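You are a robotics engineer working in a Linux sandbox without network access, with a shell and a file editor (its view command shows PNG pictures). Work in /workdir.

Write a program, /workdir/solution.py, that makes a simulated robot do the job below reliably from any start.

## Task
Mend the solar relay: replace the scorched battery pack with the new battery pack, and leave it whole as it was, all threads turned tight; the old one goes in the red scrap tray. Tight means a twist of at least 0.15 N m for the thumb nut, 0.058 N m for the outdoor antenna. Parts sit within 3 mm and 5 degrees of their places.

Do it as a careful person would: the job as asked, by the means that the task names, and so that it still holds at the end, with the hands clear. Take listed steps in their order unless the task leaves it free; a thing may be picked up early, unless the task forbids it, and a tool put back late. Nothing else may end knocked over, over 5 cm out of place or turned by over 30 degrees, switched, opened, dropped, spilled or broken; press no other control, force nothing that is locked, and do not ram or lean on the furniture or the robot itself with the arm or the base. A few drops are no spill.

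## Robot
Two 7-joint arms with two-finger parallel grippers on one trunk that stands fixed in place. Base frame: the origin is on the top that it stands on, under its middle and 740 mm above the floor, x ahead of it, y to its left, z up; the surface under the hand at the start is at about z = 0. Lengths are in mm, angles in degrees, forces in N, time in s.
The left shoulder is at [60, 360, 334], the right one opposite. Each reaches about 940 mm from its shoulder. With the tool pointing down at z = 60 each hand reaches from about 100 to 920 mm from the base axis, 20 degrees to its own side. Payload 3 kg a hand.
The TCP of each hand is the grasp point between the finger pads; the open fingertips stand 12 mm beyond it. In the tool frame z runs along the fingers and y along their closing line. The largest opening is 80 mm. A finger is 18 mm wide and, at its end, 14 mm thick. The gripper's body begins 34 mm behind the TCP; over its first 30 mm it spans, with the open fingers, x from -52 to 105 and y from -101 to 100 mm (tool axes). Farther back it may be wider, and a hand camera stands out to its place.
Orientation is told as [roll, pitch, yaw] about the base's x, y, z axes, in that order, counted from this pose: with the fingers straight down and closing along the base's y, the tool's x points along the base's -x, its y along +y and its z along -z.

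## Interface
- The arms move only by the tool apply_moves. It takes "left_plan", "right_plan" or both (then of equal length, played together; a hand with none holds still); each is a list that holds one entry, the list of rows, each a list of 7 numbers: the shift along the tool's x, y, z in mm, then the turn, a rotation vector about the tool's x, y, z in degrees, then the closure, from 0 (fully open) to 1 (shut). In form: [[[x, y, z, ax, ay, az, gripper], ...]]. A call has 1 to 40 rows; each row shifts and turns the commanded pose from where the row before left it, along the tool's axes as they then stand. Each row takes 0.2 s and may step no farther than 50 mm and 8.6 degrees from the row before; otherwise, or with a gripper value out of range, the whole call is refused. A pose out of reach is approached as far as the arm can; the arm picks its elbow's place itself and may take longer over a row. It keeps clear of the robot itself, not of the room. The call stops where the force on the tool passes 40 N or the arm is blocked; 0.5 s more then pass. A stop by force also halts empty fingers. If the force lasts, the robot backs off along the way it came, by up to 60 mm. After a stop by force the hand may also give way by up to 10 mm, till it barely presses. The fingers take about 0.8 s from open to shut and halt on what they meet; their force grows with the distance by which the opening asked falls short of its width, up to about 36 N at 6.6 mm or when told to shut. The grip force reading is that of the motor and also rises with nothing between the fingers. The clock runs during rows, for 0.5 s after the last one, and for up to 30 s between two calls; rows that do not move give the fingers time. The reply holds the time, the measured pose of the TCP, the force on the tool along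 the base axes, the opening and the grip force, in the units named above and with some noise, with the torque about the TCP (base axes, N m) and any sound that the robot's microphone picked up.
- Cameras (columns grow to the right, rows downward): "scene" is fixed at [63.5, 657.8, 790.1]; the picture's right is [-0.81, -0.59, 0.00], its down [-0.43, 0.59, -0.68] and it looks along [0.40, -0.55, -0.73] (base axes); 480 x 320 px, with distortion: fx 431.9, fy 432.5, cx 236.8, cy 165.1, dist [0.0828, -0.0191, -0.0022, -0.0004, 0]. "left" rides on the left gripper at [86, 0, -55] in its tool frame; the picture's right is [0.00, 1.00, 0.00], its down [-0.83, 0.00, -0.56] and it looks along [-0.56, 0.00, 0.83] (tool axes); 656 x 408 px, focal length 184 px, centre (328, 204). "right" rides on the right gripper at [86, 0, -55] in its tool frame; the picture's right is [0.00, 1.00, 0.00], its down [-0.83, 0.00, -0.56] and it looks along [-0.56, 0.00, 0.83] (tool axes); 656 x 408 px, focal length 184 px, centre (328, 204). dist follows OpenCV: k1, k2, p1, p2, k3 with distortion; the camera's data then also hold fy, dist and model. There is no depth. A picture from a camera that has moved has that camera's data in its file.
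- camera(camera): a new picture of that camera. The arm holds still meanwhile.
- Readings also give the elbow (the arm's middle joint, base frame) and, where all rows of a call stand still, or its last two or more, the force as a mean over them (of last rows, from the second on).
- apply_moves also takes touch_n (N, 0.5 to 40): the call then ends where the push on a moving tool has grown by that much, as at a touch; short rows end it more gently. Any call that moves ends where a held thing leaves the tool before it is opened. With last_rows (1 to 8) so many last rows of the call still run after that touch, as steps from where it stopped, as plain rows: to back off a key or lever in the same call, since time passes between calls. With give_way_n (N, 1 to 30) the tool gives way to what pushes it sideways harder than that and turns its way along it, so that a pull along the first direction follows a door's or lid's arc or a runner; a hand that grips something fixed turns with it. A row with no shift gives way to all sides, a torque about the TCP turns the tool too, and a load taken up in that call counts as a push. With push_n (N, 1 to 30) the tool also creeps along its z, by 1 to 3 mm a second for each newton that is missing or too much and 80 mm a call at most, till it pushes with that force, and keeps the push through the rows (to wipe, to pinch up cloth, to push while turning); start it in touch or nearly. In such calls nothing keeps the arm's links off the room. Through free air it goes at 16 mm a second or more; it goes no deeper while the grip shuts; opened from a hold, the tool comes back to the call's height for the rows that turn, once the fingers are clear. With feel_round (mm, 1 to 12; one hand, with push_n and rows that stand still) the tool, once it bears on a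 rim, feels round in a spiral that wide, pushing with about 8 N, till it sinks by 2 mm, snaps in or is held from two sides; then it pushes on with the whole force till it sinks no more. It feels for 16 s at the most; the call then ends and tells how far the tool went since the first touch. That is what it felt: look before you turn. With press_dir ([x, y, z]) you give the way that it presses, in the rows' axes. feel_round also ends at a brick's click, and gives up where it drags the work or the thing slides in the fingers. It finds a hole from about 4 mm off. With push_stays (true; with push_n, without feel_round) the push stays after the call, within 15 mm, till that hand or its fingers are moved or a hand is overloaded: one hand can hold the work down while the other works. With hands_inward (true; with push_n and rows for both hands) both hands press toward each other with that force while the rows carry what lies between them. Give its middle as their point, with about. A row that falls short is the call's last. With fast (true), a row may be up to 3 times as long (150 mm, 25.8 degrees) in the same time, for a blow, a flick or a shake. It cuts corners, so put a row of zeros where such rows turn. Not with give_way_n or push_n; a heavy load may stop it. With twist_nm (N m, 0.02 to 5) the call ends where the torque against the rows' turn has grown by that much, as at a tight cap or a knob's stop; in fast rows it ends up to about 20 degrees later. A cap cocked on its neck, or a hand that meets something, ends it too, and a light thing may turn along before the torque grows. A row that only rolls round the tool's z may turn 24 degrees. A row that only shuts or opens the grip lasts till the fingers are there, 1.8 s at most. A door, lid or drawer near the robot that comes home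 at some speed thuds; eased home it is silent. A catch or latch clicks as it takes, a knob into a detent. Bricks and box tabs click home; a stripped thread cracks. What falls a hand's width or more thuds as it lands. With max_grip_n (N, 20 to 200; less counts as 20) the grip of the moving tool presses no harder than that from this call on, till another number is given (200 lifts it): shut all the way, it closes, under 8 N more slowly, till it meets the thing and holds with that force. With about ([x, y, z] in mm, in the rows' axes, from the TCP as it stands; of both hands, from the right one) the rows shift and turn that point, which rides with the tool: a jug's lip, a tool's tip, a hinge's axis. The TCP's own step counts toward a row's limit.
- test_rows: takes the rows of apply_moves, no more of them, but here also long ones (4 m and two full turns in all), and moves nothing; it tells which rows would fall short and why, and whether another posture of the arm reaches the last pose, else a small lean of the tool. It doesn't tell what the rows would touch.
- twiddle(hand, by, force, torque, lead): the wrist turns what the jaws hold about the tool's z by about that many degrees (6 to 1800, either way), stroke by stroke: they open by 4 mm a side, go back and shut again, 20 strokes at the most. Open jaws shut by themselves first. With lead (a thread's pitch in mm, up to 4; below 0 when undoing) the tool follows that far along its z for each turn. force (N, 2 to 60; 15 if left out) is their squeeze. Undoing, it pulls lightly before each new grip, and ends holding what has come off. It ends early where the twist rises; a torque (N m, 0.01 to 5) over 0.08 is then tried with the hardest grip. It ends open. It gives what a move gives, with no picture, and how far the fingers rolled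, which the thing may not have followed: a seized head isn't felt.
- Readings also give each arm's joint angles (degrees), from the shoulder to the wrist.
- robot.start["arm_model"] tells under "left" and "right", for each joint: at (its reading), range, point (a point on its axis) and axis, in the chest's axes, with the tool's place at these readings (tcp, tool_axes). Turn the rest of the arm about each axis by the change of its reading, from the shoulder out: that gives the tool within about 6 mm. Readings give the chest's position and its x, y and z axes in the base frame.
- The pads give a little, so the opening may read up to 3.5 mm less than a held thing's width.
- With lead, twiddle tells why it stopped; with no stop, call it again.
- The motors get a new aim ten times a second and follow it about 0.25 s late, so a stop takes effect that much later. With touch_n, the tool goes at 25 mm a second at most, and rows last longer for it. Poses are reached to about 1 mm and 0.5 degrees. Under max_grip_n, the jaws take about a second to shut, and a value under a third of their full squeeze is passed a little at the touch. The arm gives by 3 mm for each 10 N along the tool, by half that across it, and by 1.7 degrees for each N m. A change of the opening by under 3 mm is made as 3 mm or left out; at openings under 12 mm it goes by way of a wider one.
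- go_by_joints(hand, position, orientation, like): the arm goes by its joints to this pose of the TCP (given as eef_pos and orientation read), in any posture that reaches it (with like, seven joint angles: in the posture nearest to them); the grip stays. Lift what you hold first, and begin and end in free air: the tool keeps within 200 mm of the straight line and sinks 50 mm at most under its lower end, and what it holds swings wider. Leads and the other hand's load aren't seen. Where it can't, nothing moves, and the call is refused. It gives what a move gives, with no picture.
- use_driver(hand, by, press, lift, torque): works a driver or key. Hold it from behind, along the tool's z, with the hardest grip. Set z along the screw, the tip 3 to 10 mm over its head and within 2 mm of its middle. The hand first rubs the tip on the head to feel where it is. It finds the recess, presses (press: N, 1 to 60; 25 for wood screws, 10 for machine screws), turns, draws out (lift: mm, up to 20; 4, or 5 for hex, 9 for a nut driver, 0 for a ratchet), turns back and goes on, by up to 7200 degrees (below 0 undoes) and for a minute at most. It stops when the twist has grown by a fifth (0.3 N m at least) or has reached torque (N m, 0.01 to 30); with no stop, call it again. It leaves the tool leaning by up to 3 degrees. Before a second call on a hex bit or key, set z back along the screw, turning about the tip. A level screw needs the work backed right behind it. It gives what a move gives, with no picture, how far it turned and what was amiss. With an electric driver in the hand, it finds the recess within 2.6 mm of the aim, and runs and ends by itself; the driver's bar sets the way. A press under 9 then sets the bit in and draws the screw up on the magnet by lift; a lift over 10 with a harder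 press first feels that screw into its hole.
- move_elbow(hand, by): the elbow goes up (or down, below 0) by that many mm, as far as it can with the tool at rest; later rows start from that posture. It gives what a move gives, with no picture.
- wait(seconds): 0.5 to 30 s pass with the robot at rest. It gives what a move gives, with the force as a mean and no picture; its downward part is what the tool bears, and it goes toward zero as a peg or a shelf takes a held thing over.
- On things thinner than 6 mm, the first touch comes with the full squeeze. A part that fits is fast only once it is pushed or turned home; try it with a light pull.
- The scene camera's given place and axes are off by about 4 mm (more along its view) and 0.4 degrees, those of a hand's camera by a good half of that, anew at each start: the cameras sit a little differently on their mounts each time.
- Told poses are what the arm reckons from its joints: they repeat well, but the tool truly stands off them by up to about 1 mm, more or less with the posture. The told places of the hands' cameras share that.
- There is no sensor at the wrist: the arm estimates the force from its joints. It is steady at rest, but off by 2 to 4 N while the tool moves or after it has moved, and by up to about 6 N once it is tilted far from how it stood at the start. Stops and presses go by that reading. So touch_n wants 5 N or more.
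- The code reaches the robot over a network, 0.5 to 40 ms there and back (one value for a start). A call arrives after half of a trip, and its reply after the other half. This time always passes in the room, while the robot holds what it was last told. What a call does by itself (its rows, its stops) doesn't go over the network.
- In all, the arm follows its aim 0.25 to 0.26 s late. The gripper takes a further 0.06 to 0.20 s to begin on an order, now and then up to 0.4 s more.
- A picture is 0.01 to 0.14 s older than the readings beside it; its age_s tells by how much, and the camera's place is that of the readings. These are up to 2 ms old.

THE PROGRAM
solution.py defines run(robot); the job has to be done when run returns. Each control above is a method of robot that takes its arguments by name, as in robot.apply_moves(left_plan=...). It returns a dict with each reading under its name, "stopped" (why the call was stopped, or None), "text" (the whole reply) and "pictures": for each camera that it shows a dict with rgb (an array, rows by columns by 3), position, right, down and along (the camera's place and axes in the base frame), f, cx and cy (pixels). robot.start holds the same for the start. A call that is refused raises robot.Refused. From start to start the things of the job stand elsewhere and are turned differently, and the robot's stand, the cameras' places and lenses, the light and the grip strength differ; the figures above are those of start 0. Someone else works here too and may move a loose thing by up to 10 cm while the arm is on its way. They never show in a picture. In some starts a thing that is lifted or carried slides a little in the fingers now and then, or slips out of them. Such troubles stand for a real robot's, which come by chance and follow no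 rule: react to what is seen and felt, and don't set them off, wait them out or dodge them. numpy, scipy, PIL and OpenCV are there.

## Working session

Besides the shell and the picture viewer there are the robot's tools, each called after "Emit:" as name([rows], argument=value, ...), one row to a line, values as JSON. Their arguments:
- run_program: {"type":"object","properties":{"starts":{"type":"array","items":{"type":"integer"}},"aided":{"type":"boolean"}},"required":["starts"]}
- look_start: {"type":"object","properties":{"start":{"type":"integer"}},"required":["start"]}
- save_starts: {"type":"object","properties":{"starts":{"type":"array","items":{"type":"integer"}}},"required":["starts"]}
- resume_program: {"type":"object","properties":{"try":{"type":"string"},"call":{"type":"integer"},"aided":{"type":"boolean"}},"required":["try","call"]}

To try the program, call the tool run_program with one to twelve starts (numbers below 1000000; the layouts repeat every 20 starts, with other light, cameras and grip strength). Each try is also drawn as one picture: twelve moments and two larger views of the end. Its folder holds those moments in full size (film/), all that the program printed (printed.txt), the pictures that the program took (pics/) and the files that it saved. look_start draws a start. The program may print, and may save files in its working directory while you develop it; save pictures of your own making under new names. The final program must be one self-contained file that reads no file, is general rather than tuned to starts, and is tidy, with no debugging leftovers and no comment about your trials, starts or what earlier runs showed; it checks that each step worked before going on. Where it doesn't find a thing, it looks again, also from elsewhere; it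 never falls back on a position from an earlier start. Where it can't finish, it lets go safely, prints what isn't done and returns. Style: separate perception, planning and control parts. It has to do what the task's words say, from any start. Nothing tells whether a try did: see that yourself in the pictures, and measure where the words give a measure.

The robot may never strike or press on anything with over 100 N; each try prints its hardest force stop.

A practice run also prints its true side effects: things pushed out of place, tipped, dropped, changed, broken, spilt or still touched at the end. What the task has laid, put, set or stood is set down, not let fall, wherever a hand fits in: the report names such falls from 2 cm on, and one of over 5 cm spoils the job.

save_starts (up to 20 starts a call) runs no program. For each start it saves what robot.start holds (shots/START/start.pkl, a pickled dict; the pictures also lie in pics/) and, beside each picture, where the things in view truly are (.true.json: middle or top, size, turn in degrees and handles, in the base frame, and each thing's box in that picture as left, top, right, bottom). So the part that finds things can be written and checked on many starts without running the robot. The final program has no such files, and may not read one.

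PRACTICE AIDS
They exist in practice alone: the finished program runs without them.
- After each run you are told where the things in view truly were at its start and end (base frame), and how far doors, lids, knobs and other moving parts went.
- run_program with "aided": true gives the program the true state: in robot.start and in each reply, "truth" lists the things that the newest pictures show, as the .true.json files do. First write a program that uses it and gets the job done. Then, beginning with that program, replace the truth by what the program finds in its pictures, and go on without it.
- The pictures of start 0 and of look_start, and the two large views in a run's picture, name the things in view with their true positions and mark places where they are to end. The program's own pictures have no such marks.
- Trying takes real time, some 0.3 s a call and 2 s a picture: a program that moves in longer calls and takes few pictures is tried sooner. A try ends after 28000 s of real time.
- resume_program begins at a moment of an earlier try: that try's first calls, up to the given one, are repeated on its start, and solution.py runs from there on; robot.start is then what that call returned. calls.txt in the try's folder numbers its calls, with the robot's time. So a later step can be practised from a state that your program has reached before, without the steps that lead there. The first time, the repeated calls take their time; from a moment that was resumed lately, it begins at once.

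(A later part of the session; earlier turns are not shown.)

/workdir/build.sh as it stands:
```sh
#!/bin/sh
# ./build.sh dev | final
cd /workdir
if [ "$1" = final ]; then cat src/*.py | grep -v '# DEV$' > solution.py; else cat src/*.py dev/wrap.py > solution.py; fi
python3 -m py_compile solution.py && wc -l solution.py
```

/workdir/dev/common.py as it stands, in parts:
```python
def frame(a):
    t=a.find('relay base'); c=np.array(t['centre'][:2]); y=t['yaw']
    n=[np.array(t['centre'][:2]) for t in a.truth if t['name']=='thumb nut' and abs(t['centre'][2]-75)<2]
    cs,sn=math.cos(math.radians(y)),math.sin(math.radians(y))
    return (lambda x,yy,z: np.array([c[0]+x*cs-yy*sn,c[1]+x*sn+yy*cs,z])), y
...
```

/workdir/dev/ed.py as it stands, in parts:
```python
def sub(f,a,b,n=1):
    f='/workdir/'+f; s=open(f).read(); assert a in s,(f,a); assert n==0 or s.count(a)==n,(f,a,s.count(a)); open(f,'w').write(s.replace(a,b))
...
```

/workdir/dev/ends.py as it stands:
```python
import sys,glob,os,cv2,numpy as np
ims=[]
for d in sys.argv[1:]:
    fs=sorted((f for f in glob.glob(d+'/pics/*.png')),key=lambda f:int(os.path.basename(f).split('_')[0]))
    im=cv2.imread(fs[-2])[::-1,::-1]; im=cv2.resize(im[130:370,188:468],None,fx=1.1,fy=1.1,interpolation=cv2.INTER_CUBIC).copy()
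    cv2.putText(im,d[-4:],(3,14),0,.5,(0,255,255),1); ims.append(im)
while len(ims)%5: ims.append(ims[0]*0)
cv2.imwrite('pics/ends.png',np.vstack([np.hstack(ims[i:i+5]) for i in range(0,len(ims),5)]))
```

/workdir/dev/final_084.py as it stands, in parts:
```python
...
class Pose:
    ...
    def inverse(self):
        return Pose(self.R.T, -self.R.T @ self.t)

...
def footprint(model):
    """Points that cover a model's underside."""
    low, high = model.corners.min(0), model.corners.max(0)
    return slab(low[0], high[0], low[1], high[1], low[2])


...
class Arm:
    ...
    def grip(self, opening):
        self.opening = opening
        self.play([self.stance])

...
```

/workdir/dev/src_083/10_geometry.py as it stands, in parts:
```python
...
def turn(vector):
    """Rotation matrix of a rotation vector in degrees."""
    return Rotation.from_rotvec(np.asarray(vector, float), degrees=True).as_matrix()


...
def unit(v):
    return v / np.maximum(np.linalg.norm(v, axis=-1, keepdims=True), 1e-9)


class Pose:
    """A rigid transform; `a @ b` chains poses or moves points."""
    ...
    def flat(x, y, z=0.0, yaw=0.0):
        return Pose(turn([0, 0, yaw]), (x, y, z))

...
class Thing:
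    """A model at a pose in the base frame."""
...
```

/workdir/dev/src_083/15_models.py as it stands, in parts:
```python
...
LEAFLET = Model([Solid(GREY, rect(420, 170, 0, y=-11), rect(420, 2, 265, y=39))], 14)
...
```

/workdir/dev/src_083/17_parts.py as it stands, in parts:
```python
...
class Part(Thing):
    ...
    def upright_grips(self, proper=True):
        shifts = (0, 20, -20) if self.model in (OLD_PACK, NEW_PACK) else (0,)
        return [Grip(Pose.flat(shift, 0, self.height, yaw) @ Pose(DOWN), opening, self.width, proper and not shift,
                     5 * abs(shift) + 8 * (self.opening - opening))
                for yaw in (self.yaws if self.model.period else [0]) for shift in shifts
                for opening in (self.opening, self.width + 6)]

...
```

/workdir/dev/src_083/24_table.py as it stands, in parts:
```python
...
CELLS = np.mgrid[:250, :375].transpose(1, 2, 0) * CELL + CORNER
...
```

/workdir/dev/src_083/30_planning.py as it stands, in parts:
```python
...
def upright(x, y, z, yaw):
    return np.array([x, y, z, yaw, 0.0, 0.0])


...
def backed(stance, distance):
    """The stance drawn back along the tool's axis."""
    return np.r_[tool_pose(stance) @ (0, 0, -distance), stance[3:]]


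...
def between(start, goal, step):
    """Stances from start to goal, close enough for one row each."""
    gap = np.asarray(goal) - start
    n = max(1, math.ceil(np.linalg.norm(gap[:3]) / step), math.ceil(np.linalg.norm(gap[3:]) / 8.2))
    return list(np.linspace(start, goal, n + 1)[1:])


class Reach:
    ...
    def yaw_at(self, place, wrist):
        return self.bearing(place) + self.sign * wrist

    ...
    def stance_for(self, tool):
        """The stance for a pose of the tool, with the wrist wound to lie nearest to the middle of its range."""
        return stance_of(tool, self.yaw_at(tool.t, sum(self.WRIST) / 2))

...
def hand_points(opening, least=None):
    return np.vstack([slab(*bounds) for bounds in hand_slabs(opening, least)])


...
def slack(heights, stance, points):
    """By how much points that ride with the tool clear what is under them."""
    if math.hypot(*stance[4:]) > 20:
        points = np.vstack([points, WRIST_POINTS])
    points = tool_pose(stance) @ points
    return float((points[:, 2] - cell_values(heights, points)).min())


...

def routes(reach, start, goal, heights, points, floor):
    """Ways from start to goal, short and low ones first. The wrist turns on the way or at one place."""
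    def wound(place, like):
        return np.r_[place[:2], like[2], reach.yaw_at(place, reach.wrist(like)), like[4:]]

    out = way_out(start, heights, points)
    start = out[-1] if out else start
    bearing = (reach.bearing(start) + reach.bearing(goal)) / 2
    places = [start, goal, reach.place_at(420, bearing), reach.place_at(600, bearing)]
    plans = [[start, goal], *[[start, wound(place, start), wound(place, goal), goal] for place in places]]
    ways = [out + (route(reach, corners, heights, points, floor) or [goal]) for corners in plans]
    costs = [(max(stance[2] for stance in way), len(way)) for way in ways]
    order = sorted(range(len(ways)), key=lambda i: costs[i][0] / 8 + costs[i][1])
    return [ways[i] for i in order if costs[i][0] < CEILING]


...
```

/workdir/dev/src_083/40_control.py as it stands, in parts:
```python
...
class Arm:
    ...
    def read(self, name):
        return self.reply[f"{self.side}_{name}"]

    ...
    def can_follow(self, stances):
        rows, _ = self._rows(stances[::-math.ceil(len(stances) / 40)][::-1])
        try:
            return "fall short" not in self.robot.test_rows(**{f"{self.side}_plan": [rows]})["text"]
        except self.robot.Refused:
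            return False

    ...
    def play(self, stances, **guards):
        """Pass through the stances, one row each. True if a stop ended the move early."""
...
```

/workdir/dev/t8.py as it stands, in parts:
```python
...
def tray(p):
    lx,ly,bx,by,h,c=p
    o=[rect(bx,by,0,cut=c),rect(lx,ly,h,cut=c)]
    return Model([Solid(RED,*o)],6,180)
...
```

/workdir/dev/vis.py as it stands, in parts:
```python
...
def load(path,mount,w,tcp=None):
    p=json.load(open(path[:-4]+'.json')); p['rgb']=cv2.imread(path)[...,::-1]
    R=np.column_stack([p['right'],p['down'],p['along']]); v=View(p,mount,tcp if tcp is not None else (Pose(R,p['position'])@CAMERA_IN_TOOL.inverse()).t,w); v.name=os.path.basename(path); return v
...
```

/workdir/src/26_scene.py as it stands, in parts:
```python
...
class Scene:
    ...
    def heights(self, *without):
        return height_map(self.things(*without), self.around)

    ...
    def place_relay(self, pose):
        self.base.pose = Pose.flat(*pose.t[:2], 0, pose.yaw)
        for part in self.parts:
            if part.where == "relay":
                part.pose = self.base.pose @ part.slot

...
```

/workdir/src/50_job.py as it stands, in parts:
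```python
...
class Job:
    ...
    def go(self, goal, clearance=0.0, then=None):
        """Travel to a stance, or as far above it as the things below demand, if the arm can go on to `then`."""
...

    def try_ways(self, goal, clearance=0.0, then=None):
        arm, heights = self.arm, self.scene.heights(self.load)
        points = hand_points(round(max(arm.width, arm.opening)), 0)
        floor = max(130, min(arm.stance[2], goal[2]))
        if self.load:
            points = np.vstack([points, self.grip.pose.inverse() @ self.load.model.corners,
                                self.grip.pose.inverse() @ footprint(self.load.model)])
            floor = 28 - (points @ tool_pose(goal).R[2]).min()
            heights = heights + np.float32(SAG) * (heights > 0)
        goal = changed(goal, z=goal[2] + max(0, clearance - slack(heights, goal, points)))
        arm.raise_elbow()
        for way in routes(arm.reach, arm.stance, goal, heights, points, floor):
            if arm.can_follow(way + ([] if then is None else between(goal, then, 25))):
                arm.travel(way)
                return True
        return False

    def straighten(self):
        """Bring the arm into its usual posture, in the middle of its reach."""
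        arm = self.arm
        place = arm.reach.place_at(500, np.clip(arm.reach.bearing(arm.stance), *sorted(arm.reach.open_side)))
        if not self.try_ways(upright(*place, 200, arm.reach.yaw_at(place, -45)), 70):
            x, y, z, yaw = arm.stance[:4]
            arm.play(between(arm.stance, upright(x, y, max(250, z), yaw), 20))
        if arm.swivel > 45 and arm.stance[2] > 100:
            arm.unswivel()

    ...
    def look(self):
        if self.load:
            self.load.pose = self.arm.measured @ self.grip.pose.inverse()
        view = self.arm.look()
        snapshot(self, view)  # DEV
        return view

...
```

Emit:
run_program(starts=[8209,8210,8211,8212,8213,8214,8215,8216,8217,8219])

```text
start 8209: the program ran to its end; ended at 1051 s after 653 calls; force stops 1, the hardest at 40 N; side effects: none; picture: runs/088_start8209/film.png
truly, at the start (base frame, mm): relay base middle [209.0, -123.0, 38.0], turned -123.0 degrees; solar cover middle [209.0, -123.0, 47.0], turned -123.0 degrees; new battery pack middle [197.0, 105.0, 10.0], turned 70.0 degrees; thumb nut middle [233.0, -86.0, 75.0], turned -123.0 degrees; thumb nut middle [185.0, -160.0, 75.0], turned -123.0 degrees; outdoor antenna middle [269.0, -78.0, 115.0], turned -123.0 degrees; red scrap tray top [378.0, -341.0, 4.0], turned -84.0 degrees; leaflet middle [588.0, 48.0, 133.0], turned -90.0 degrees; red scrap tray middle [378.0, -341.0, 12.0], turned -84.0 degrees
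truly, at the end (base frame, mm): relay base middle [211.0, -119.0, 38.0], turned -124.0 degrees; solar cover middle [211.0, -119.0, 47.0], turned -124.0 degrees; thumb nut middle [236.0, -83.0, 75.0], turned 143.0 degrees; thumb nut middle [186.0, -155.0, 75.0], turned 170.0 degrees; outdoor antenna middle [272.0, -76.0, 115.0], turned 96.0 degrees; scorched battery pack middle [376.0, -323.0, 14.0], turned -84.0 degrees; red scrap tray top [378.0, -341.0, 4.0], turned -84.0 degrees
Setback with the cover: the cover has been moved.
The thumb nut is tight: it took 0.23 N m.
The thumb nut is tight: it took 0.22 N m.
The antenna is tight: it took 0.15 N m.
The relay is mended.

start 8210: the program ran to its end; ended at 957 s after 600 calls; force stops 0; side effects: none; picture: runs/088_start8210/film.png
truly, at the start (base frame, mm): relay base middle [390.0, -63.0, 38.0], turned -175.0 degrees; solar cover middle [390.0, -63.0, 47.0], turned -175.0 degrees; new battery pack middle [344.0, 131.0, 10.0], turned -9.0 degrees; thumb nut middle [434.0, -59.0, 75.0], turned -175.0 degrees; thumb nut middle [346.0, -66.0, 75.0], turned -175.0 degrees; outdoor antenna middle [462.0, -83.0, 115.0], turned -175.0 degrees; red scrap tray top [408.0, -223.0, 4.0], turned -117.0 degrees; leaflet middle [649.0, 16.0, 133.0], turned -82.0 degrees; red scrap tray middle [408.0, -223.0, 12.0], turned -117.0 degrees
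truly, at the end (base frame, mm): relay base middle [387.0, -57.0, 38.0], turned -179.0 degrees; solar cover middle [387.0, -57.0, 47.0], turned -179.0 degrees; thumb nut middle [431.0, -56.0, 75.0], turned 61.0 degrees; thumb nut middle [343.0, -59.0, 75.0], turned 107.0 degrees; outdoor antenna middle [458.0, -82.0, 115.0], turned 54.0 degrees; scorched battery pack middle [408.0, -223.0, 14.0], turned 63.0 degrees; red scrap tray top [408.0, -223.0, 4.0], turned -117.0 degrees
The thumb nut is tight: it took 0.22 N m.
The thumb nut is tight: it took 0.24 N m.
The antenna is tight: it took 0.28 N m.
The relay is mended.

start 8211: the program ran to its end; ended at 923 s after 573 calls; force stops 0; side effects: none; picture: runs/088_start8211/film.png
truly, at the start (base frame, mm): relay base middle [349.0, 88.0, 38.0], turned -99.0 degrees; solar cover middle [349.0, 88.0, 47.0], turned -99.0 degrees; new battery pack middle [430.0, 301.0, 10.0], turned 17.0 degrees; thumb nut middle [356.0, 132.0, 75.0], turned -99.0 degrees; thumb nut middle [342.0, 45.0, 75.0], turned -99.0 degrees; outdoor antenna middle [386.0, 153.0, 115.0], turned -99.0 degrees; red scrap tray top [408.0, -233.0, 4.0], turned -79.0 degrees; leaflet middle [663.0, 69.0, 133.0], turned -90.0 degrees; red scrap tray middle [408.0, -233.0, 12.0], turned -79.0 degrees
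truly, at the end (base frame, mm): relay base middle [347.0, 88.0, 38.0], turned -98.0 degrees; solar cover middle [346.0, 88.0, 47.0], turned -98.0 degrees; new battery pack middle [347.0, 88.0, 20.0], turned -98.0 degrees; thumb nut middle [353.0, 131.0, 75.0], turned 170.0 degrees; thumb nut middle [340.0, 44.0, 75.0], turned -145.0 degrees; outdoor antenna middle [382.0, 153.0, 115.0], turned 117.0 degrees; red scrap tray top [408.0, -233.0, 4.0], turned -79.0 degrees
The thumb nut is tight: it took 0.26 N m.
The thumb nut is tight: it took 0.32 N m.
The antenna is tight: it took 0.19 N m.
The relay is mended.

start 8212: the program ran to its end; ended at 296 s after 231 calls; force stops 0; side effects: none; picture: runs/088_start8212/film.png
truly, at the start (base frame, mm): relay base middle [280.0, 54.0, 38.0], turned -122.0 degrees; solar cover middle [280.0, 54.0, 47.0], turned -122.0 degrees; new battery pack middle [361.0, 225.0, 10.0], turned 145.0 degrees; thumb nut middle [304.0, 91.0, 75.0], turned -122.0 degrees; thumb nut middle [257.0, 17.0, 75.0], turned -122.0 degrees; outdoor antenna middle [339.0, 99.0, 115.0], turned -122.0 degrees; red scrap tray top [445.0, -264.0, 4.0], turned -105.0 degrees; leaflet middle [549.0, 72.0, 133.0], turned -95.0 degrees; red scrap tray middle [445.0, -264.0, 12.0], turned -105.0 degrees
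truly, at the end (base frame, mm): relay base middle [280.0, 54.0, 38.0], turned -120.0 degrees; solar cover middle [280.0, 54.0, 47.0], turned -120.0 degrees; new battery pack middle [361.0, 225.0, 10.0], turned 145.0 degrees; thumb nut middle [252.0, 229.0, 8.0], turned -77.0 degrees; outdoor antenna middle [173.0, 164.0, 48.0], turned 77.0 degrees; red scrap tray top [445.0, -264.0, 4.0], turned -105.0 degrees; leaflet middle [549.0, 72.0, 133.0], turned -95.0 degrees
Setback with the cover: the arm finds no way.
Setback with the cover: the arm finds no way.
Not done: there is no way to grip the cover; the antenna is not known to be fitted; the thumb nut is not known to be fitted; the thumb nut is not known to be fitted; the old pack is not in the tray; the new pack is not known to be fitted

start 8213: the program ran to its end; ended at 974 s after 604 calls; force stops 0; side effects: none; picture: runs/088_start8213/film.png
truly, at the start (base frame, mm): relay base middle [279.0, 93.0, 38.0], turned -136.0 degrees; solar cover middle [279.0, 93.0, 47.0], turned -136.0 degrees; new battery pack middle [290.0, 276.0, 10.0], turned 172.0 degrees; thumb nut middle [310.0, 123.0, 75.0], turned -136.0 degrees; thumb nut middle [247.0, 62.0, 75.0], turned -136.0 degrees; outdoor antenna middle [347.0, 123.0, 115.0], turned -136.0 degrees; red scrap tray top [341.0, -278.0, 4.0], turned -93.0 degrees; leaflet middle [569.0, -28.0, 133.0], turned -102.0 degrees; red scrap tray middle [341.0, -278.0, 12.0], turned -93.0 degrees
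truly, at the end (base frame, mm): relay base middle [283.0, 87.0, 38.0], turned -135.0 degrees; solar cover middle [284.0, 87.0, 47.0], turned -135.0 degrees; thumb nut middle [314.0, 118.0, 75.0], turned 119.0 degrees; thumb nut middle [252.0, 56.0, 75.0], turned 151.0 degrees; outdoor antenna middle [351.0, 118.0, 115.0], turned 86.0 degrees; scorched battery pack middle [342.0, -274.0, 14.0], turned -93.0 degrees; red scrap tray top [341.0, -278.0, 4.0], turned -93.0 degrees
The thumb nut is tight: it took 0.32 N m.
The thumb nut is tight: it took 0.19 N m.
The antenna is tight: it took 0.14 N m.
The relay is mended.

start 8214: the program ran to its end; ended at 1019 s after 625 calls; force stops 0; side effects: none; picture: runs/088_start8214/film.png
truly, at the start (base frame, mm): relay base middle [365.0, 67.0, 38.0], turned -93.0 degrees; solar cover middle [365.0, 67.0, 47.0], turned -93.0 degrees; new battery pack middle [432.0, 249.0, 10.0], turned 156.0 degrees; thumb nut middle [367.0, 111.0, 75.0], turned -93.0 degrees; thumb nut middle [362.0, 23.0, 75.0], turned -93.0 degrees; outdoor antenna middle [395.0, 135.0, 115.0], turned -93.0 degrees; red scrap tray top [324.0, -364.0, 4.0], turned -79.0 degrees; leaflet middle [657.0, -48.0, 133.0], turned -96.0 degrees
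truly, at the end (base frame, mm): relay base middle [365.0, 71.0, 38.0], turned -93.0 degrees; solar cover middle [365.0, 72.0, 47.0], turned -93.0 degrees; thumb nut middle [367.0, 115.0, 75.0], turned -155.0 degrees; thumb nut middle [362.0, 27.0, 75.0], turned -167.0 degrees; outdoor antenna middle [394.0, 140.0, 115.0], turned 123.0 degrees; scorched battery pack middle [320.0, -346.0, 14.0], turned -79.0 degrees
Setback with the new pack: a part has slipped out.
Setback with the cover: the cover has been moved.
The thumb nut is tight: it took 0.25 N m.
The thumb nut is tight: it took 0.34 N m.
The antenna is tight: it took 0.18 N m.
The relay is mended.

start 8215: the program ran to its end; ended at 1009 s after 626 calls; force stops 0; side effects: none; picture: runs/088_start8215/film.png
truly, at the start (base frame, mm): relay base middle [319.0, 29.0, 38.0], turned -82.0 degrees; solar cover middle [319.0, 29.0, 47.0], turned -82.0 degrees; new battery pack middle [445.0, 34.0, 10.0], turned 46.0 degrees; thumb nut middle [312.0, 73.0, 75.0], turned -82.0 degrees; thumb nut middle [325.0, -14.0, 75.0], turned -82.0 degrees; outdoor antenna middle [334.0, 102.0, 115.0], turned -82.0 degrees; red scrap tray top [533.0, -307.0, 4.0], turned -121.0 degrees; leaflet middle [610.0, 44.0, 133.0], turned -92.0 degrees; red scrap tray middle [533.0, -307.0, 12.0], turned -121.0 degrees
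truly, at the end (base frame, mm): relay base middle [321.0, 32.0, 38.0], turned -83.0 degrees; solar cover middle [322.0, 32.0, 47.0], turned -83.0 degrees; new battery pack middle [321.0, 32.0, 20.0], turned -83.0 degrees; thumb nut middle [316.0, 75.0, 75.0], turned -172.0 degrees; thumb nut middle [327.0, -12.0, 75.0], turned -111.0 degrees; outdoor antenna middle [338.0, 104.0, 115.0], turned 150.0 degrees; scorched battery pack middle [533.0, -306.0, 14.0], turned -121.0 degrees; red scrap tray top [533.0, -307.0, 4.0], turned -121.0 degrees
Setback with the old pack: a part has slipped out.
The thumb nut is tight: it took 0.27 N m.
The thumb nut is tight: it took 0.22 N m.
The antenna is tight: it took 0.12 N m.
The relay is mended.

start 8216: the program ran to its end; ended at 1031 s after 639 calls; force stops 0; side effects: none; picture: runs/088_start8216/film.png
truly, at the start (base frame, mm): relay base middle [380.0, -44.0, 38.0], turned -36.0 degrees; solar cover middle [380.0, -44.0, 47.0], turned -36.0 degrees; new battery pack middle [400.0, 130.0, 10.0], turned -150.0 degrees; thumb nut middle [344.0, -18.0, 75.0], turned -36.0 degrees; thumb nut middle [416.0, -70.0, 75.0], turned -36.0 degrees; outdoor antenna middle [338.0, 18.0, 115.0], turned -36.0 degrees; red scrap tray top [387.0, -317.0, 4.0], turned -94.0 degrees; leaflet middle [609.0, 32.0, 133.0], turned -87.0 degrees; red scrap tray middle [387.0, -317.0, 12.0], turned -94.0 degrees
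truly, at the end (base frame, mm): relay base middle [373.0, -48.0, 38.0], turned -35.0 degrees; solar cover middle [373.0, -49.0, 47.0], turned -35.0 degrees; thumb nut middle [337.0, -23.0, 75.0], turned -92.0 degrees; thumb nut middle [409.0, -74.0, 75.0], turned -94.0 degrees; outdoor antenna middle [331.0, 13.0, 115.0], turned 103.0 degrees; scorched battery pack middle [387.0, -318.0, 14.0], turned -94.0 degrees; red scrap tray top [387.0, -317.0, 4.0], turned -94.0 degrees
Setback with the cover: a part has slipped out.
The thumb nut is tight: it took 0.25 N m.
The thumb nut is tight: it took 0.25 N m.
The antenna is tight: it took 0.14 N m.
The relay is mended.

start 8217: the program ran to its end; ended at 1016 s after 626 calls; force stops 0; side effects: none; picture: runs/088_start8217/film.png
truly, at the start (base frame, mm): relay base middle [230.0, 84.0, 38.0], turned -177.0 degrees; solar cover middle [230.0, 84.0, 47.0], turned -177.0 degrees; new battery pack middle [349.0, 268.0, 10.0], turned 113.0 degrees; thumb nut middle [274.0, 87.0, 75.0], turned -177.0 degrees; thumb nut middle [186.0, 82.0, 75.0], turned -177.0 degrees; outdoor antenna middle [301.0, 62.0, 115.0], turned -177.0 degrees; leaflet middle [612.0, 149.0, 133.0], turned -92.0 degrees
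truly, at the end (base frame, mm): 
Setback with the old pack: a part has slipped out.
The thumb nut is tight: it took 0.29 N m.
The thumb nut is tight: it took 0.35 N m.
The antenna is tight: it took 0.08 N m.
The relay is mended.

start 8219: the program ran to its end; ended at 1013 s after 635 calls; force stops 0; side effects: none; picture: runs/088_start8219/film.png
truly, at the start (base frame, mm): relay base middle [284.0, -34.0, 38.0], turned -114.0 degrees; solar cover middle [284.0, -34.0, 47.0], turned -114.0 degrees; new battery pack middle [147.0, 80.0, 10.0], turned -9.0 degrees; thumb nut middle [302.0, 6.0, 75.0], turned -114.0 degrees; thumb nut middle [267.0, -74.0, 75.0], turned -114.0 degrees; outdoor antenna middle [337.0, 20.0, 115.0], turned -114.0 degrees; red scrap tray top [480.0, -237.0, 4.0], turned -120.0 degrees; leaflet middle [559.0, 94.0, 133.0], turned -96.0 degrees; red scrap tray middle [480.0, -237.0, 12.0], turned -120.0 degrees
truly, at the end (base frame, mm): relay base middle [284.0, -33.0, 38.0], turned -113.0 degrees; solar cover middle [284.0, -33.0, 47.0], turned -113.0 degrees; thumb nut middle [301.0, 7.0, 75.0], turned -4.0 degrees; thumb nut middle [267.0, -73.0, 75.0], turned -98.0 degrees; outdoor antenna middle [336.0, 21.0, 115.0], turned 40.0 degrees; scorched battery pack middle [480.0, -236.0, 14.0], turned -120.0 degrees; red scrap tray top [480.0, -237.0, 4.0], turned -120.0 degrees
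Setback with the clamp: the clamp does not come down where it should.
The thumb nut is tight: it took 0.27 N m.
The thumb nut is tight: it took 0.25 N m.
The antenna is tight: it took 0.20 N m.
The relay is mended.
```

```bash
cd /workdir; sed -n '150,240p' runs/088_start8212/calls.txt | awk '{printf "%s:%s:%s ", $1,$2,substr($4,1,3)}'; python3 dev/ends.py $(ls -d runs/088_*)
```

```text
150:262.6:app 151:265.7:app 152:266.6:app 153:269.7:app 154:270.6:app 155:272.1:app 156:273.6:app 157:273.6:cam 158:274.6:app 159:277.0:mov 160:277.1:tes 161:282.8:app 162:282.8:cam 163:283.7:app 164:286.3:app 165:287.7:app 166:289.3:app 167:289.3:cam 168:290.0:tes 169:290.0:tes 170:290.0:tes 171:290.0:tes 172:290.0:tes 173:291.2:app 174:291.3:tes 175:291.3:tes 176:291.3:tes 177:291.3:tes 178:291.3:tes 179:291.4:tes 180:291.4:tes 181:291.4:tes 182:291.4:tes 183:291.4:tes 184:292.1:app 185:292.1:tes 186:292.1:tes 187:292.2:tes 188:292.2:tes 189:292.2:tes 190:292.8:tes 191:292.8:tes 192:292.8:tes 193:292.8:tes 194:292.8:tes 195:293.5:app 196:293.6:tes 197:293.6:tes 198:293.6:tes 199:293.6:tes 200:293.6:tes 201:293.7:tes 202:293.7:tes 203:293.7:tes 204:293.7:tes 205:293.7:tes 206:294.4:app 207:294.5:tes 208:294.5:tes 209:294.5:tes 210:294.5:tes 211:294.5:tes 212:294.6:tes 213:294.6:tes 214:294.7:tes 215:294.7:tes 216:294.7:tes 217:295.4:app 218:295.4:tes 219:295.5:tes 220:295.5:tes 221:295.5:tes 222:295.5:tes 223:295.5:tes 224:295.5:tes 225:295.5:tes 226:295.6:tes 227:296.3:app 228:296.3:tes 229:296.4:tes 230:296.4:tes 231:296.4:tes 
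```

View /workdir/runs/088_start8212/film.png

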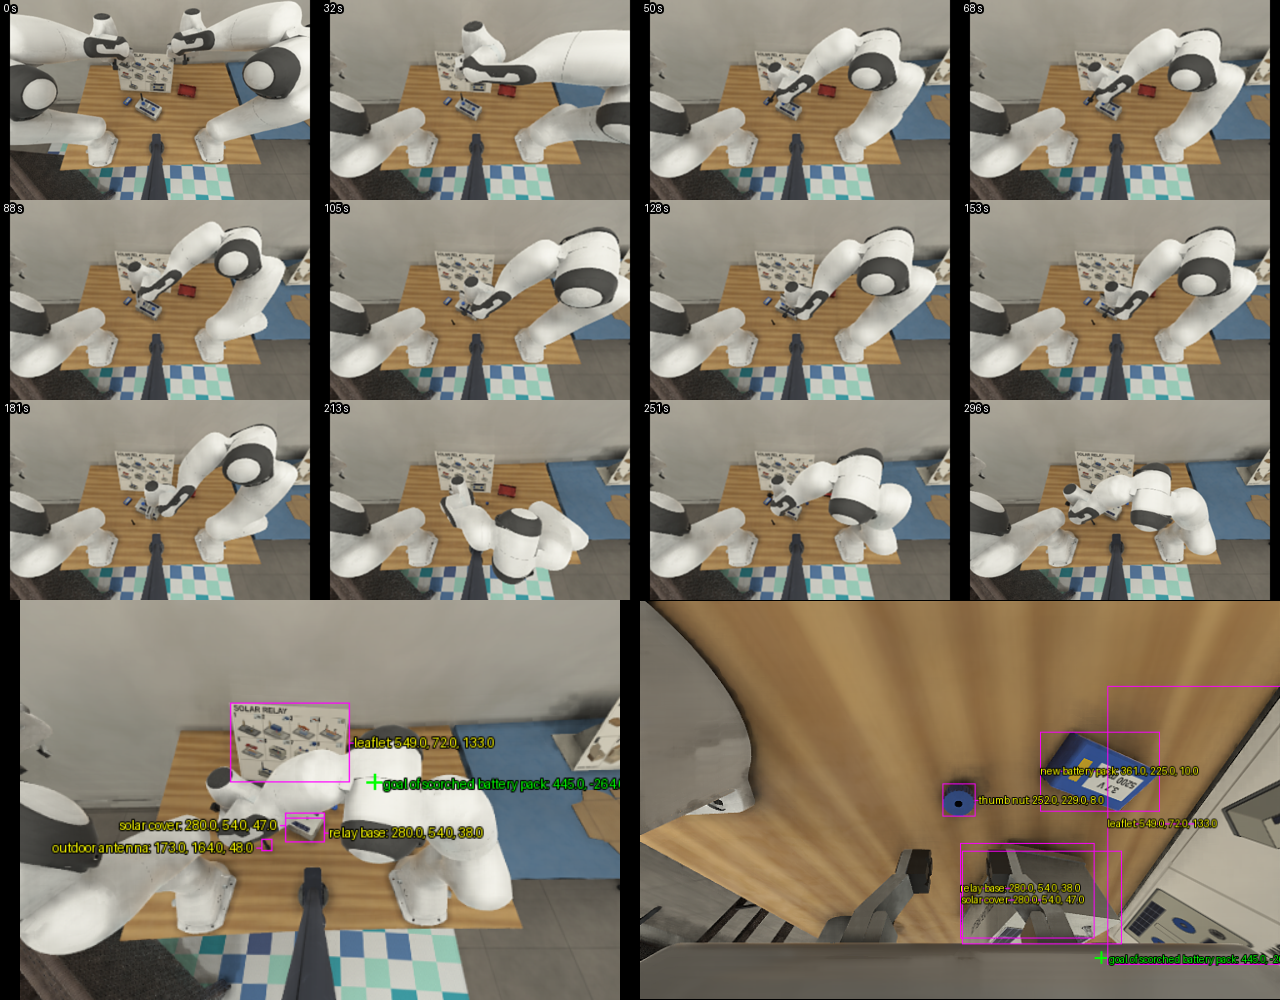

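View /workdir/pics/ends.png

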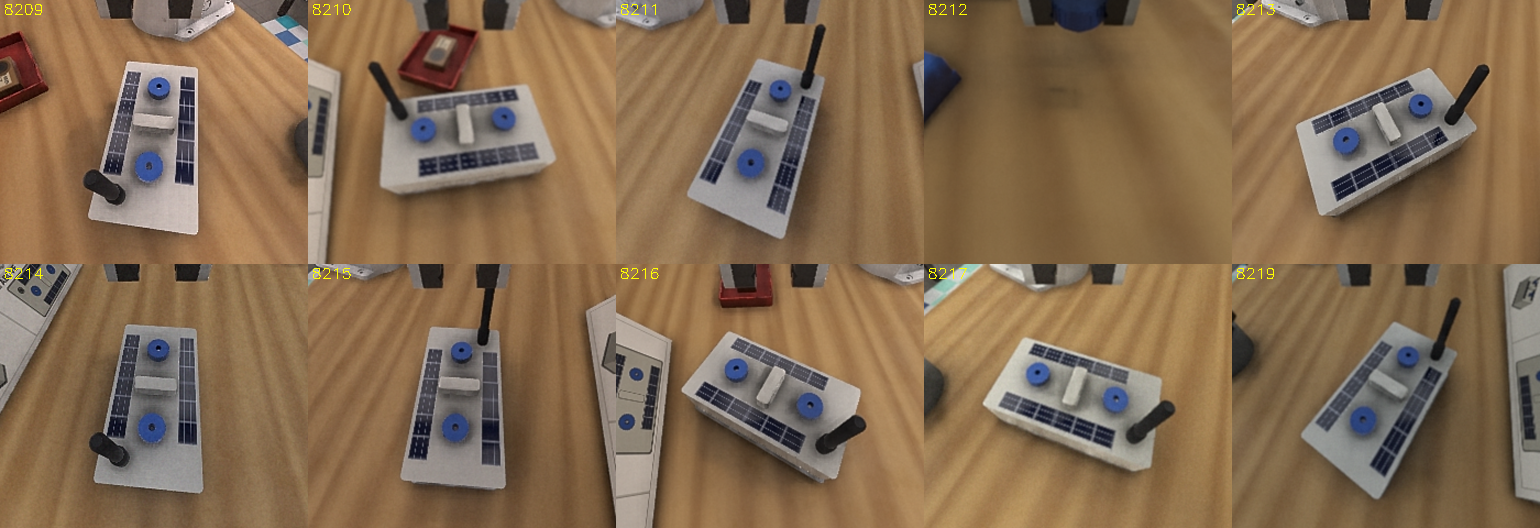

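```bash
cd /workdir && cat > solution.py <<'E'
def run(robot):
    print([l[:160] for l in robot.start['text'].split('\n')])
    for name,rows in [('up',[[0,0,-20,0,0,0,0.6]]*8),('back',[[-20,0,0,0,0,0,0.6]]*5),('back+up',[[-20,0,-20,0,0,0,0.6]]*5),('y+',[[0,20,-10,0,0,0,0.6]]*5),('y-',[[0,-20,-10,0,0,0,0.6]]*5),('roll+',[[0,0,0,0,0,8,0.6]]*5),('roll-',[[0,0,0,0,0,-8,0.6]]*5)]:
        print(name, robot.test_rows(right_plan=[rows])['text'][:500])
E
```

```text
(no output)
```

Emit:
resume_program(try="runs/088_start8212", call=166)

```text
start 8212: the program ran to its end; ended at 289 s after 7 calls; force stops 0; side effects: none; picture: runs/089_start8212/film.png
truly, at the start (base frame, mm): relay base middle [280.0, 54.0, 38.0], turned -122.0 degrees; solar cover middle [280.0, 54.0, 47.0], turned -122.0 degrees; new battery pack middle [361.0, 225.0, 10.0], turned 145.0 degrees; thumb nut middle [304.0, 91.0, 75.0], turned -122.0 degrees; thumb nut middle [257.0, 17.0, 75.0], turned -122.0 degrees; outdoor antenna middle [339.0, 99.0, 115.0], turned -122.0 degrees; red scrap tray top [445.0, -264.0, 4.0], turned -105.0 degrees; leaflet middle [549.0, 72.0, 133.0], turned -95.0 degrees; red scrap tray middle [445.0, -264.0, 12.0], turned -105.0 degrees
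truly, at the end (base frame, mm): relay base middle [280.0, 54.0, 38.0], turned -120.0 degrees; solar cover middle [280.0, 54.0, 47.0], turned -120.0 degrees; new battery pack middle [361.0, 225.0, 10.0], turned 145.0 degrees; thumb nut middle [252.0, 229.0, 8.0], turned -77.0 degrees; red scrap tray top [445.0, -264.0, 4.0], turned -105.0 degrees; leaflet middle [549.0, 72.0, 133.0], turned -95.0 degrees
['clock: 289.3', 'left_eef_pos: [280.2, 670.1, 380.2]', 'left_orientation: [0.0, 0.0, 50.1]', 'left_contact_force: [-1.7, -0.5, 0.6]', 'left_wrist_torque: [0.16, -0.08, -0.13]', 'left_grip_width: 80.1', 'left_gripper_force: 0.1', 'left_joint angles: [-32.2, -33.7, -19.2, 142.2, -11.2, 70.3, 5.5]', 'left_elbow: [-47.9, 324.0, 640.0]', 'right_eef_pos: [251.9, 227.9, 59.0]', 'right_orientation: [0.1, -0.1, -104.9]', 'right_contact_force: [-0.5, -1.4, -2.1]', 'right_wrist_torque: [0.15, -0.05, -0.17]', 'right_grip_width: 32.5', 'right_gripper_force: 0.0', 'right_joint angles: [-86.0, -38.6, 157.7, 110.2, 23.6, 35.9, -198.5]', 'right_elbow: [72.9, -101.9, 534.1]', "right joints allow a turn about the tool's z of: [10.0, -10.0]", 'chest position: [0.1, -0.1, 333.8]', 'chest axes: [[1.0, 0.0, 0.0], [0.0, 1.0, 0.0], [0.0, 0.0, 1.0]]', 'head pan, tilt: [-1.9, 63.8]']
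up right hand would fall short: row 2, 3, 4, 5, 6, 7, 8 (row 2: the arm would meet the other arm; short by 20.0 mm and 0.0 degrees; another posture of the arm reaches the last pose)
back every row is in reach
back+up every row is in reach
y+ every row is in reach
y- right hand would fall short: row 1, 2, 3, 4, 5 (row 1: the arm would meet the other arm; short by 20.0 mm and 0.0 degrees; no clear posture reaches the last pose from here; it does with the tool turned by [4.0, 14.0, 0.0] degrees about the base axes)
roll+ every row is in reach
roll- right hand would fall short: row 3, 4, 5 (row 3: joint 3, 7 at its end (1 is at the shoulder); short by 1.0 mm and 9.0 degrees; another posture of the arm reaches the last pose)
```

```bash
cd /workdir && ./build.sh final && cmp solution.py dev/final_084.py
```

```text
2355 solution.py
```

```bash
cd /workdir && sed -n '/^def surroundings/,$p;/^def height_map/,/^def /p' src/24_table.py | head -60; grep -n "def ring" -A6 src/10_geometry.py; python3 - <<'E'
exec(open('dev/ed.py').read())
sub('src/30_planning.py','''def routes(reach, start''','''def ways_up(reach, start, heights, points):
    """Ways that lift the hand out of a corner: straight up, or slanting away from the other arm."""
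    away = unit(np.r_[start[:2] - reach.shoulder * (1, -1), 0])
    shifts = [length * turn([0, 0, angle]) @ away for length in (80, 160) for angle in (0, 40, -40)]
    straight, *slanting = [between(start, upright(*(start[:2] + shift[:2]), max(250, start[2]), start[3]), 20)
                           for shift in (np.zeros(2), *shifts)]
    least = min(0, slack(heights, start, points))
    return [straight, *[way for way in slanting if all(slack(heights, stance, points) >= least for stance in way)]]


def routes(reach, start''')
sub('src/50_job.py','''        if not self.try_ways(upright(*place, 200, arm.reach.yaw_at(place, -45)), 70):
            x, y, z, yaw = arm.stance[:4]
            arm.play(between(arm.stance, upright(x, y, max(250, z), yaw), 20))
''','''        middle = upright(*place, 200, arm.reach.yaw_at(place, -45))
        if not self.try_ways(middle, 70):
            ways = ways_up(arm.reach, arm.stance, self.scene.heights(self.load), hand_points(round(arm.width), 0))
            arm.play(next(filter(arm.can_follow, ways), ways[0]))
            self.try_ways(middle, 70)
''')
E
./build.sh dev; cat >> solution.py <<'E'

def _run(robot):
    job = Job(robot); s = job.scene
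    job.helper, job.main = job.arms; job.arm = job.main
    s.leaflet = Thing('leaflet', LEAFLET, Pose.flat(549, 72, 0, -95)); s.tray.pose = Pose.flat(445, -264, 0, -105)
    s.around = np.zeros(CELLS.shape[:2], np.float32)
    for p, at in zip(s.parts[:3] + [s.new_pack], [(173,164,0,0),(330,-90,0,0),(252,229,0,0),(361,225,0,145)]):
        p.where, p.pose = 'table', Pose.flat(*at)
    s.place_relay(Pose.flat(280, 54, 0, -120))
    arm = job.arm
    print(arm.stance, [(w[-1].round(), arm.can_follow(w)) for w in ways_up(arm.reach, arm.stance, s.heights(), hand_points(32, 0))])
    stance = arm.reach.stance_for(s.cover.pose @ s.cover.upright_grips()[0].pose)
    job.go(backed(stance, 45), 15, stance)
    print(arm.stance, arm.read('joint angles'))
    job.look()
E
tail -32 dev/wrap.py | head -20
```

```text
def surroundings(wood):
    """Raster of the robot's own posts, of the wall behind the table and of what may stand beside it."""
    raster = np.max([tops(fixture) for fixture in FIXTURES], axis=0)
    sides = np.flatnonzero(wood.sum(0) > 25)
    raster[:, :sides[0]] = raster[:, sides[-1]:] = 320
    raster[np.flatnonzero(wood.sum(1) > 20)[-1] - 3:] = 2000
    return raster


def height_map(things, around):
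def height_map(things, around):
    """Raster of how high anything stands over the table, a little oversize."""
    """Raster of how high anything stands over the table, a little oversize."""
    raster = np.max([around, *[grown(tops(thing), 4) if thing.model is LEAFLET else tops(thing)
    raster = np.max([around, *[grown(tops(thing), 4) if thing.model is LEAFLET else tops(thing)
                               for thing in things]], axis=0)
                               for thing in things]], axis=0)
    return grown(raster + np.float32(3) * (raster > 0), 4)
    return grown(raster + np.float32(3) * (raster > 0), 4)




def plausibility(thing, surface):
def plausibility(thing, surface):
    """How likely a thing lies as it does on a raster of heights: it is neither sunk in nor left to fall."""
    points = thing.pose @ thing.model.skin
    sunk = (points[:, 2] < cell_values(-grown(-surface, 4), points) - 3).mean()
    feet = points[points[:, 2] < cell_values(grown(surface, 4), points) + 2.5] - thing.centre
    borne = len(feet) > 0 and (feet @ ring(1, 0).T).max(0).min() > -2
    return (1 if borne else 0.75) * (1 - sunk) ** 2


def bare_wood(views):
    """Raster of the table top: true where some picture shows bare wood."""
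    points = np.dstack([CELLS, np.zeros(CELLS.shape[:2])])
    seen = [look_up(view, cv2.blur(view.fit[WOOD], (3, 3)) * usable_pixels(view, [], HAND), points) for view in views]
    wood = (np.max(seen, axis=0) > 0.5).astype(np.uint8)
    return cv2.morphologyEx(wood, cv2.MORPH_OPEN, np.ones((3, 3), np.uint8)) > 0


def find_leaflet(wood, views):
    """The standing leaflet hides a strip of wood, with bare wood before it and at both ends."""
    along = np.linspace(-200, 200, 21)
    hidden = np.array([(x, y, 0) for x in along for y in (-90, -70, -40)])
    before = np.array([(x, -103, 0) for x in along])
    beside = np.array([(x, y, 0) for x in (-220, 220) for y in (-100, -90, -75)])
    places = CELLS[110:230:2, 50:300:2].reshape(-1, 2)
    best, pose = 0.0, None
    for yaw in range(-130, -49, 2):
        share = [cell_values(wood, places[:, None] + (Pose.flat(0, 0, 0, yaw) @ points)[:, :2]).mean(1)
                 for points in (hidden, before, beside)]
        score = (1 - share[0]) ** 2 * share[1] * (0.2 + 0.8 * share[2])
        if score.max() > best:
            best, pose = score.max(), Pose.flat(*places[score.argmax()], 0, yaw)
    if best < 0.35:
        return None
    return fit_pose([Thing("leaflet", LEAFLET, pose)], views, reaches=(12, 8, 5, 3)).things[0]


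52:def ring(radius, z, x=0.0, y=0.0, n=20):
53-    a = np.arange(n) * 2 * np.pi / n
54-    return np.c_[x + radius * np.cos(a), y + radius * np.sin(a), np.full(n, float(z))]
55-
56-
57-def rect(lx, ly, z, x=0.0, y=0.0, cut=0.0):
58-    """A level rectangle, anticlockwise, with its corners cut off by `cut`."""
2489 solution.py
    f = _io.BytesIO()
    for a in job.arms: a.reply = {k: v for k, v in a.reply.items() if k not in ('pictures', 'arm_model', 'truth')}
    for p in job.scene.parts: p.__dict__.pop('leaning_grips', None)
    _Pk(f).dump(job.__dict__)
    _pk.dump((_step[0], PROXY.n, _b64.b64encode(_zl.compress(f.getvalue()))), open(f'step{_step[0]}.pkl', 'wb'))
    log('=====', _step[0], part.name, goal, 'call', PROXY.n, 't', round(PROXY.last['clock']))
    _bring(job, part, goal)
Job.bring = _brought
_run = run
def run(robot):
    global PROXY
    PROXY = _Proxy(robot)
    if RESUME:
        PROXY.n = RESUME[1]
        def init(job, robot):
            _init(job, PROXY_DUMMY()); job.__dict__.update(_Un(_io.BytesIO(_zl.decompress(_b64.b64decode(RESUME[2])))).load())
            fresh = relay_parts(); job.scene.around = surroundings(job.scene.wood); job.scene.__dict__.setdefault('missed', []); job.scene.cover = job.scene.parts[3]; job.doubts = set()
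            for a in job.arms:
                a.reach = Reach(a.side); a.robot = PROXY
                if len(RESUME) > 3:
```

Emit:
resume_program(try="runs/088_start8212", call=166)

```text
start 8212: the program ran to its end; ended at 306 s after 21 calls; force stops 0; side effects: none; picture: runs/090_start8212/film.png
truly, at the start (base frame, mm): relay base middle [280.0, 54.0, 38.0], turned -122.0 degrees; solar cover middle [280.0, 54.0, 47.0], turned -122.0 degrees; new battery pack middle [361.0, 225.0, 10.0], turned 145.0 degrees; thumb nut middle [304.0, 91.0, 75.0], turned -122.0 degrees; thumb nut middle [257.0, 17.0, 75.0], turned -122.0 degrees; outdoor antenna middle [339.0, 99.0, 115.0], turned -122.0 degrees; red scrap tray top [445.0, -264.0, 4.0], turned -105.0 degrees; leaflet middle [549.0, 72.0, 133.0], turned -95.0 degrees; red scrap tray middle [445.0, -264.0, 12.0], turned -105.0 degrees
truly, at the end (base frame, mm): relay base middle [280.0, 54.0, 38.0], turned -120.0 degrees; solar cover middle [280.0, 54.0, 47.0], turned -120.0 degrees; new battery pack middle [361.0, 225.0, 10.0], turned 145.0 degrees; thumb nut middle [252.0, 229.0, 8.0], turned -77.0 degrees; thumb nut middle [332.0, -93.0, 8.0], turned 132.0 degrees; outdoor antenna middle [173.0, 164.0, 48.0], turned 77.0 degrees; leaflet middle [549.0, 72.0, 133.0], turned -95.0 degrees; red scrap tray middle [445.0, -264.0, 12.0], turned -105.0 degrees
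[ 2.51900000e+02  2.27900000e+02  5.90000000e+01  2.55100087e+02
 -9.99998985e-02 -1.00000051e-01] [(array([252., 228., 250., 255.,   0.,   0.]), False), (array([318., 183., 250., 255.,   0.,   0.]), True), (array([332., 236., 250., 255.,   0.,   0.]), False), (array([273., 151., 250., 255.,   0.,   0.]), True), (array([384., 137., 250., 255.,   0.,   0.]), True), (array([411., 243., 250., 255.,   0.,   0.]), True), (array([295.,  74., 250., 255.,   0.,   0.]), True)]
[ 2.79407518e+02  5.36722053e+01  1.25739241e+02 -2.98945653e+01
  4.49584857e-02  4.36590877e-02] [80.5, 9.0, -17.6, 143.7, 5.9, 27.9, 87.6]
```

```bash
cd /workdir && python3 - <<'E'
exec(open('dev/ed.py').read())
sub('src/50_job.py','''    def try_ways(self, goal, clearance=0.0, then=None):
        arm, heights = self.arm, self.scene.heights(self.load)
        points = hand_points(round(max(arm.width, arm.opening)), 0)
        floor = max(130, min(arm.stance[2], goal[2]))
        if self.load:
            points = np.vstack([points, self.grip.pose.inverse() @ self.load.model.corners,
                                self.grip.pose.inverse() @ footprint(self.load.model)])
            floor''','''    def underside(self):
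        """Points under the hand and under what it holds, in the tool frame."""
        points = hand_points(round(max(self.arm.width, self.arm.opening)), 0)
        if not self.load:
            return points
        model = self.load.model
        return np.vstack([points, self.grip.pose.inverse() @ np.vstack([model.corners, footprint(model)])])

    def try_ways(self, goal, clearance=0.0, then=None):
        arm, heights, points = self.arm, self.scene.heights(self.load), self.underside()
        floor = max(130, min(arm.stance[2], goal[2]))
        if self.load:
            floor''')
sub('src/50_job.py','self.scene.heights(self.load), hand_points(round(arm.width), 0))','self.scene.heights(self.load), self.underside())')
E
./build.sh final; grep -n "log(\|report(\|snapshot(\|DEV" solution.py; awk 'length>120' solution.py; python3 -m pyflakes solution.py 2>/dev/null; python3 -c "import solution"; cp solution.py dev/final_091.py; diff dev/final_084.py solution.py
```

```text
2372 solution.py
1310a1311,1320
> def ways_up(reach, start, heights, points):
>     """Ways that lift the hand out of a corner: straight up, or slanting away from the other arm."""
>     away = unit(np.r_[start[:2] - reach.shoulder * (1, -1), 0])
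>     shifts = [length * turn([0, 0, angle]) @ away for length in (80, 160) for angle in (0, 40, -40)]
>     straight, *slanting = [between(start, upright(*(start[:2] + shift[:2]), max(250, start[2]), start[3]), 20)
>                            for shift in (np.zeros(2), *shifts)]
>     least = min(0, slack(heights, start, points))
>     return [straight, *[way for way in slanting if all(slack(heights, stance, points) >= least for stance in way)]]
> 
> 
1831a1842,1849
>     def underside(self):
>         """Points under the hand and under what it holds, in the tool frame."""
>         points = hand_points(round(max(self.arm.width, self.arm.opening)), 0)
>         if not self.load:
>             return points
>         model = self.load.model
>         return np.vstack([points, self.grip.pose.inverse() @ np.vstack([model.corners, footprint(model)])])
> 
1833,1834c1851
<         arm, heights = self.arm, self.scene.heights(self.load)
<         points = hand_points(round(max(arm.width, arm.opening)), 0)
---
>         arm, heights, points = self.arm, self.scene.heights(self.load), self.underside()
1837,1838d1853
<             points = np.vstack([points, self.grip.pose.inverse() @ self.load.model.corners,
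<                                 self.grip.pose.inverse() @ footprint(self.load.model)])
1853,1855c1868,1872
<         if not self.try_ways(upright(*place, 200, arm.reach.yaw_at(place, -45)), 70):
<             x, y, z, yaw = arm.stance[:4]
<             arm.play(between(arm.stance, upright(x, y, max(250, z), yaw), 20))
---
>         middle = upright(*place, 200, arm.reach.yaw_at(place, -45))
>         if not self.try_ways(middle, 70):
>             ways = ways_up(arm.reach, arm.stance, self.scene.heights(self.load), self.underside())
>             arm.play(next(filter(arm.can_follow, ways), ways[0]))
>             self.try_ways(middle, 70)
```

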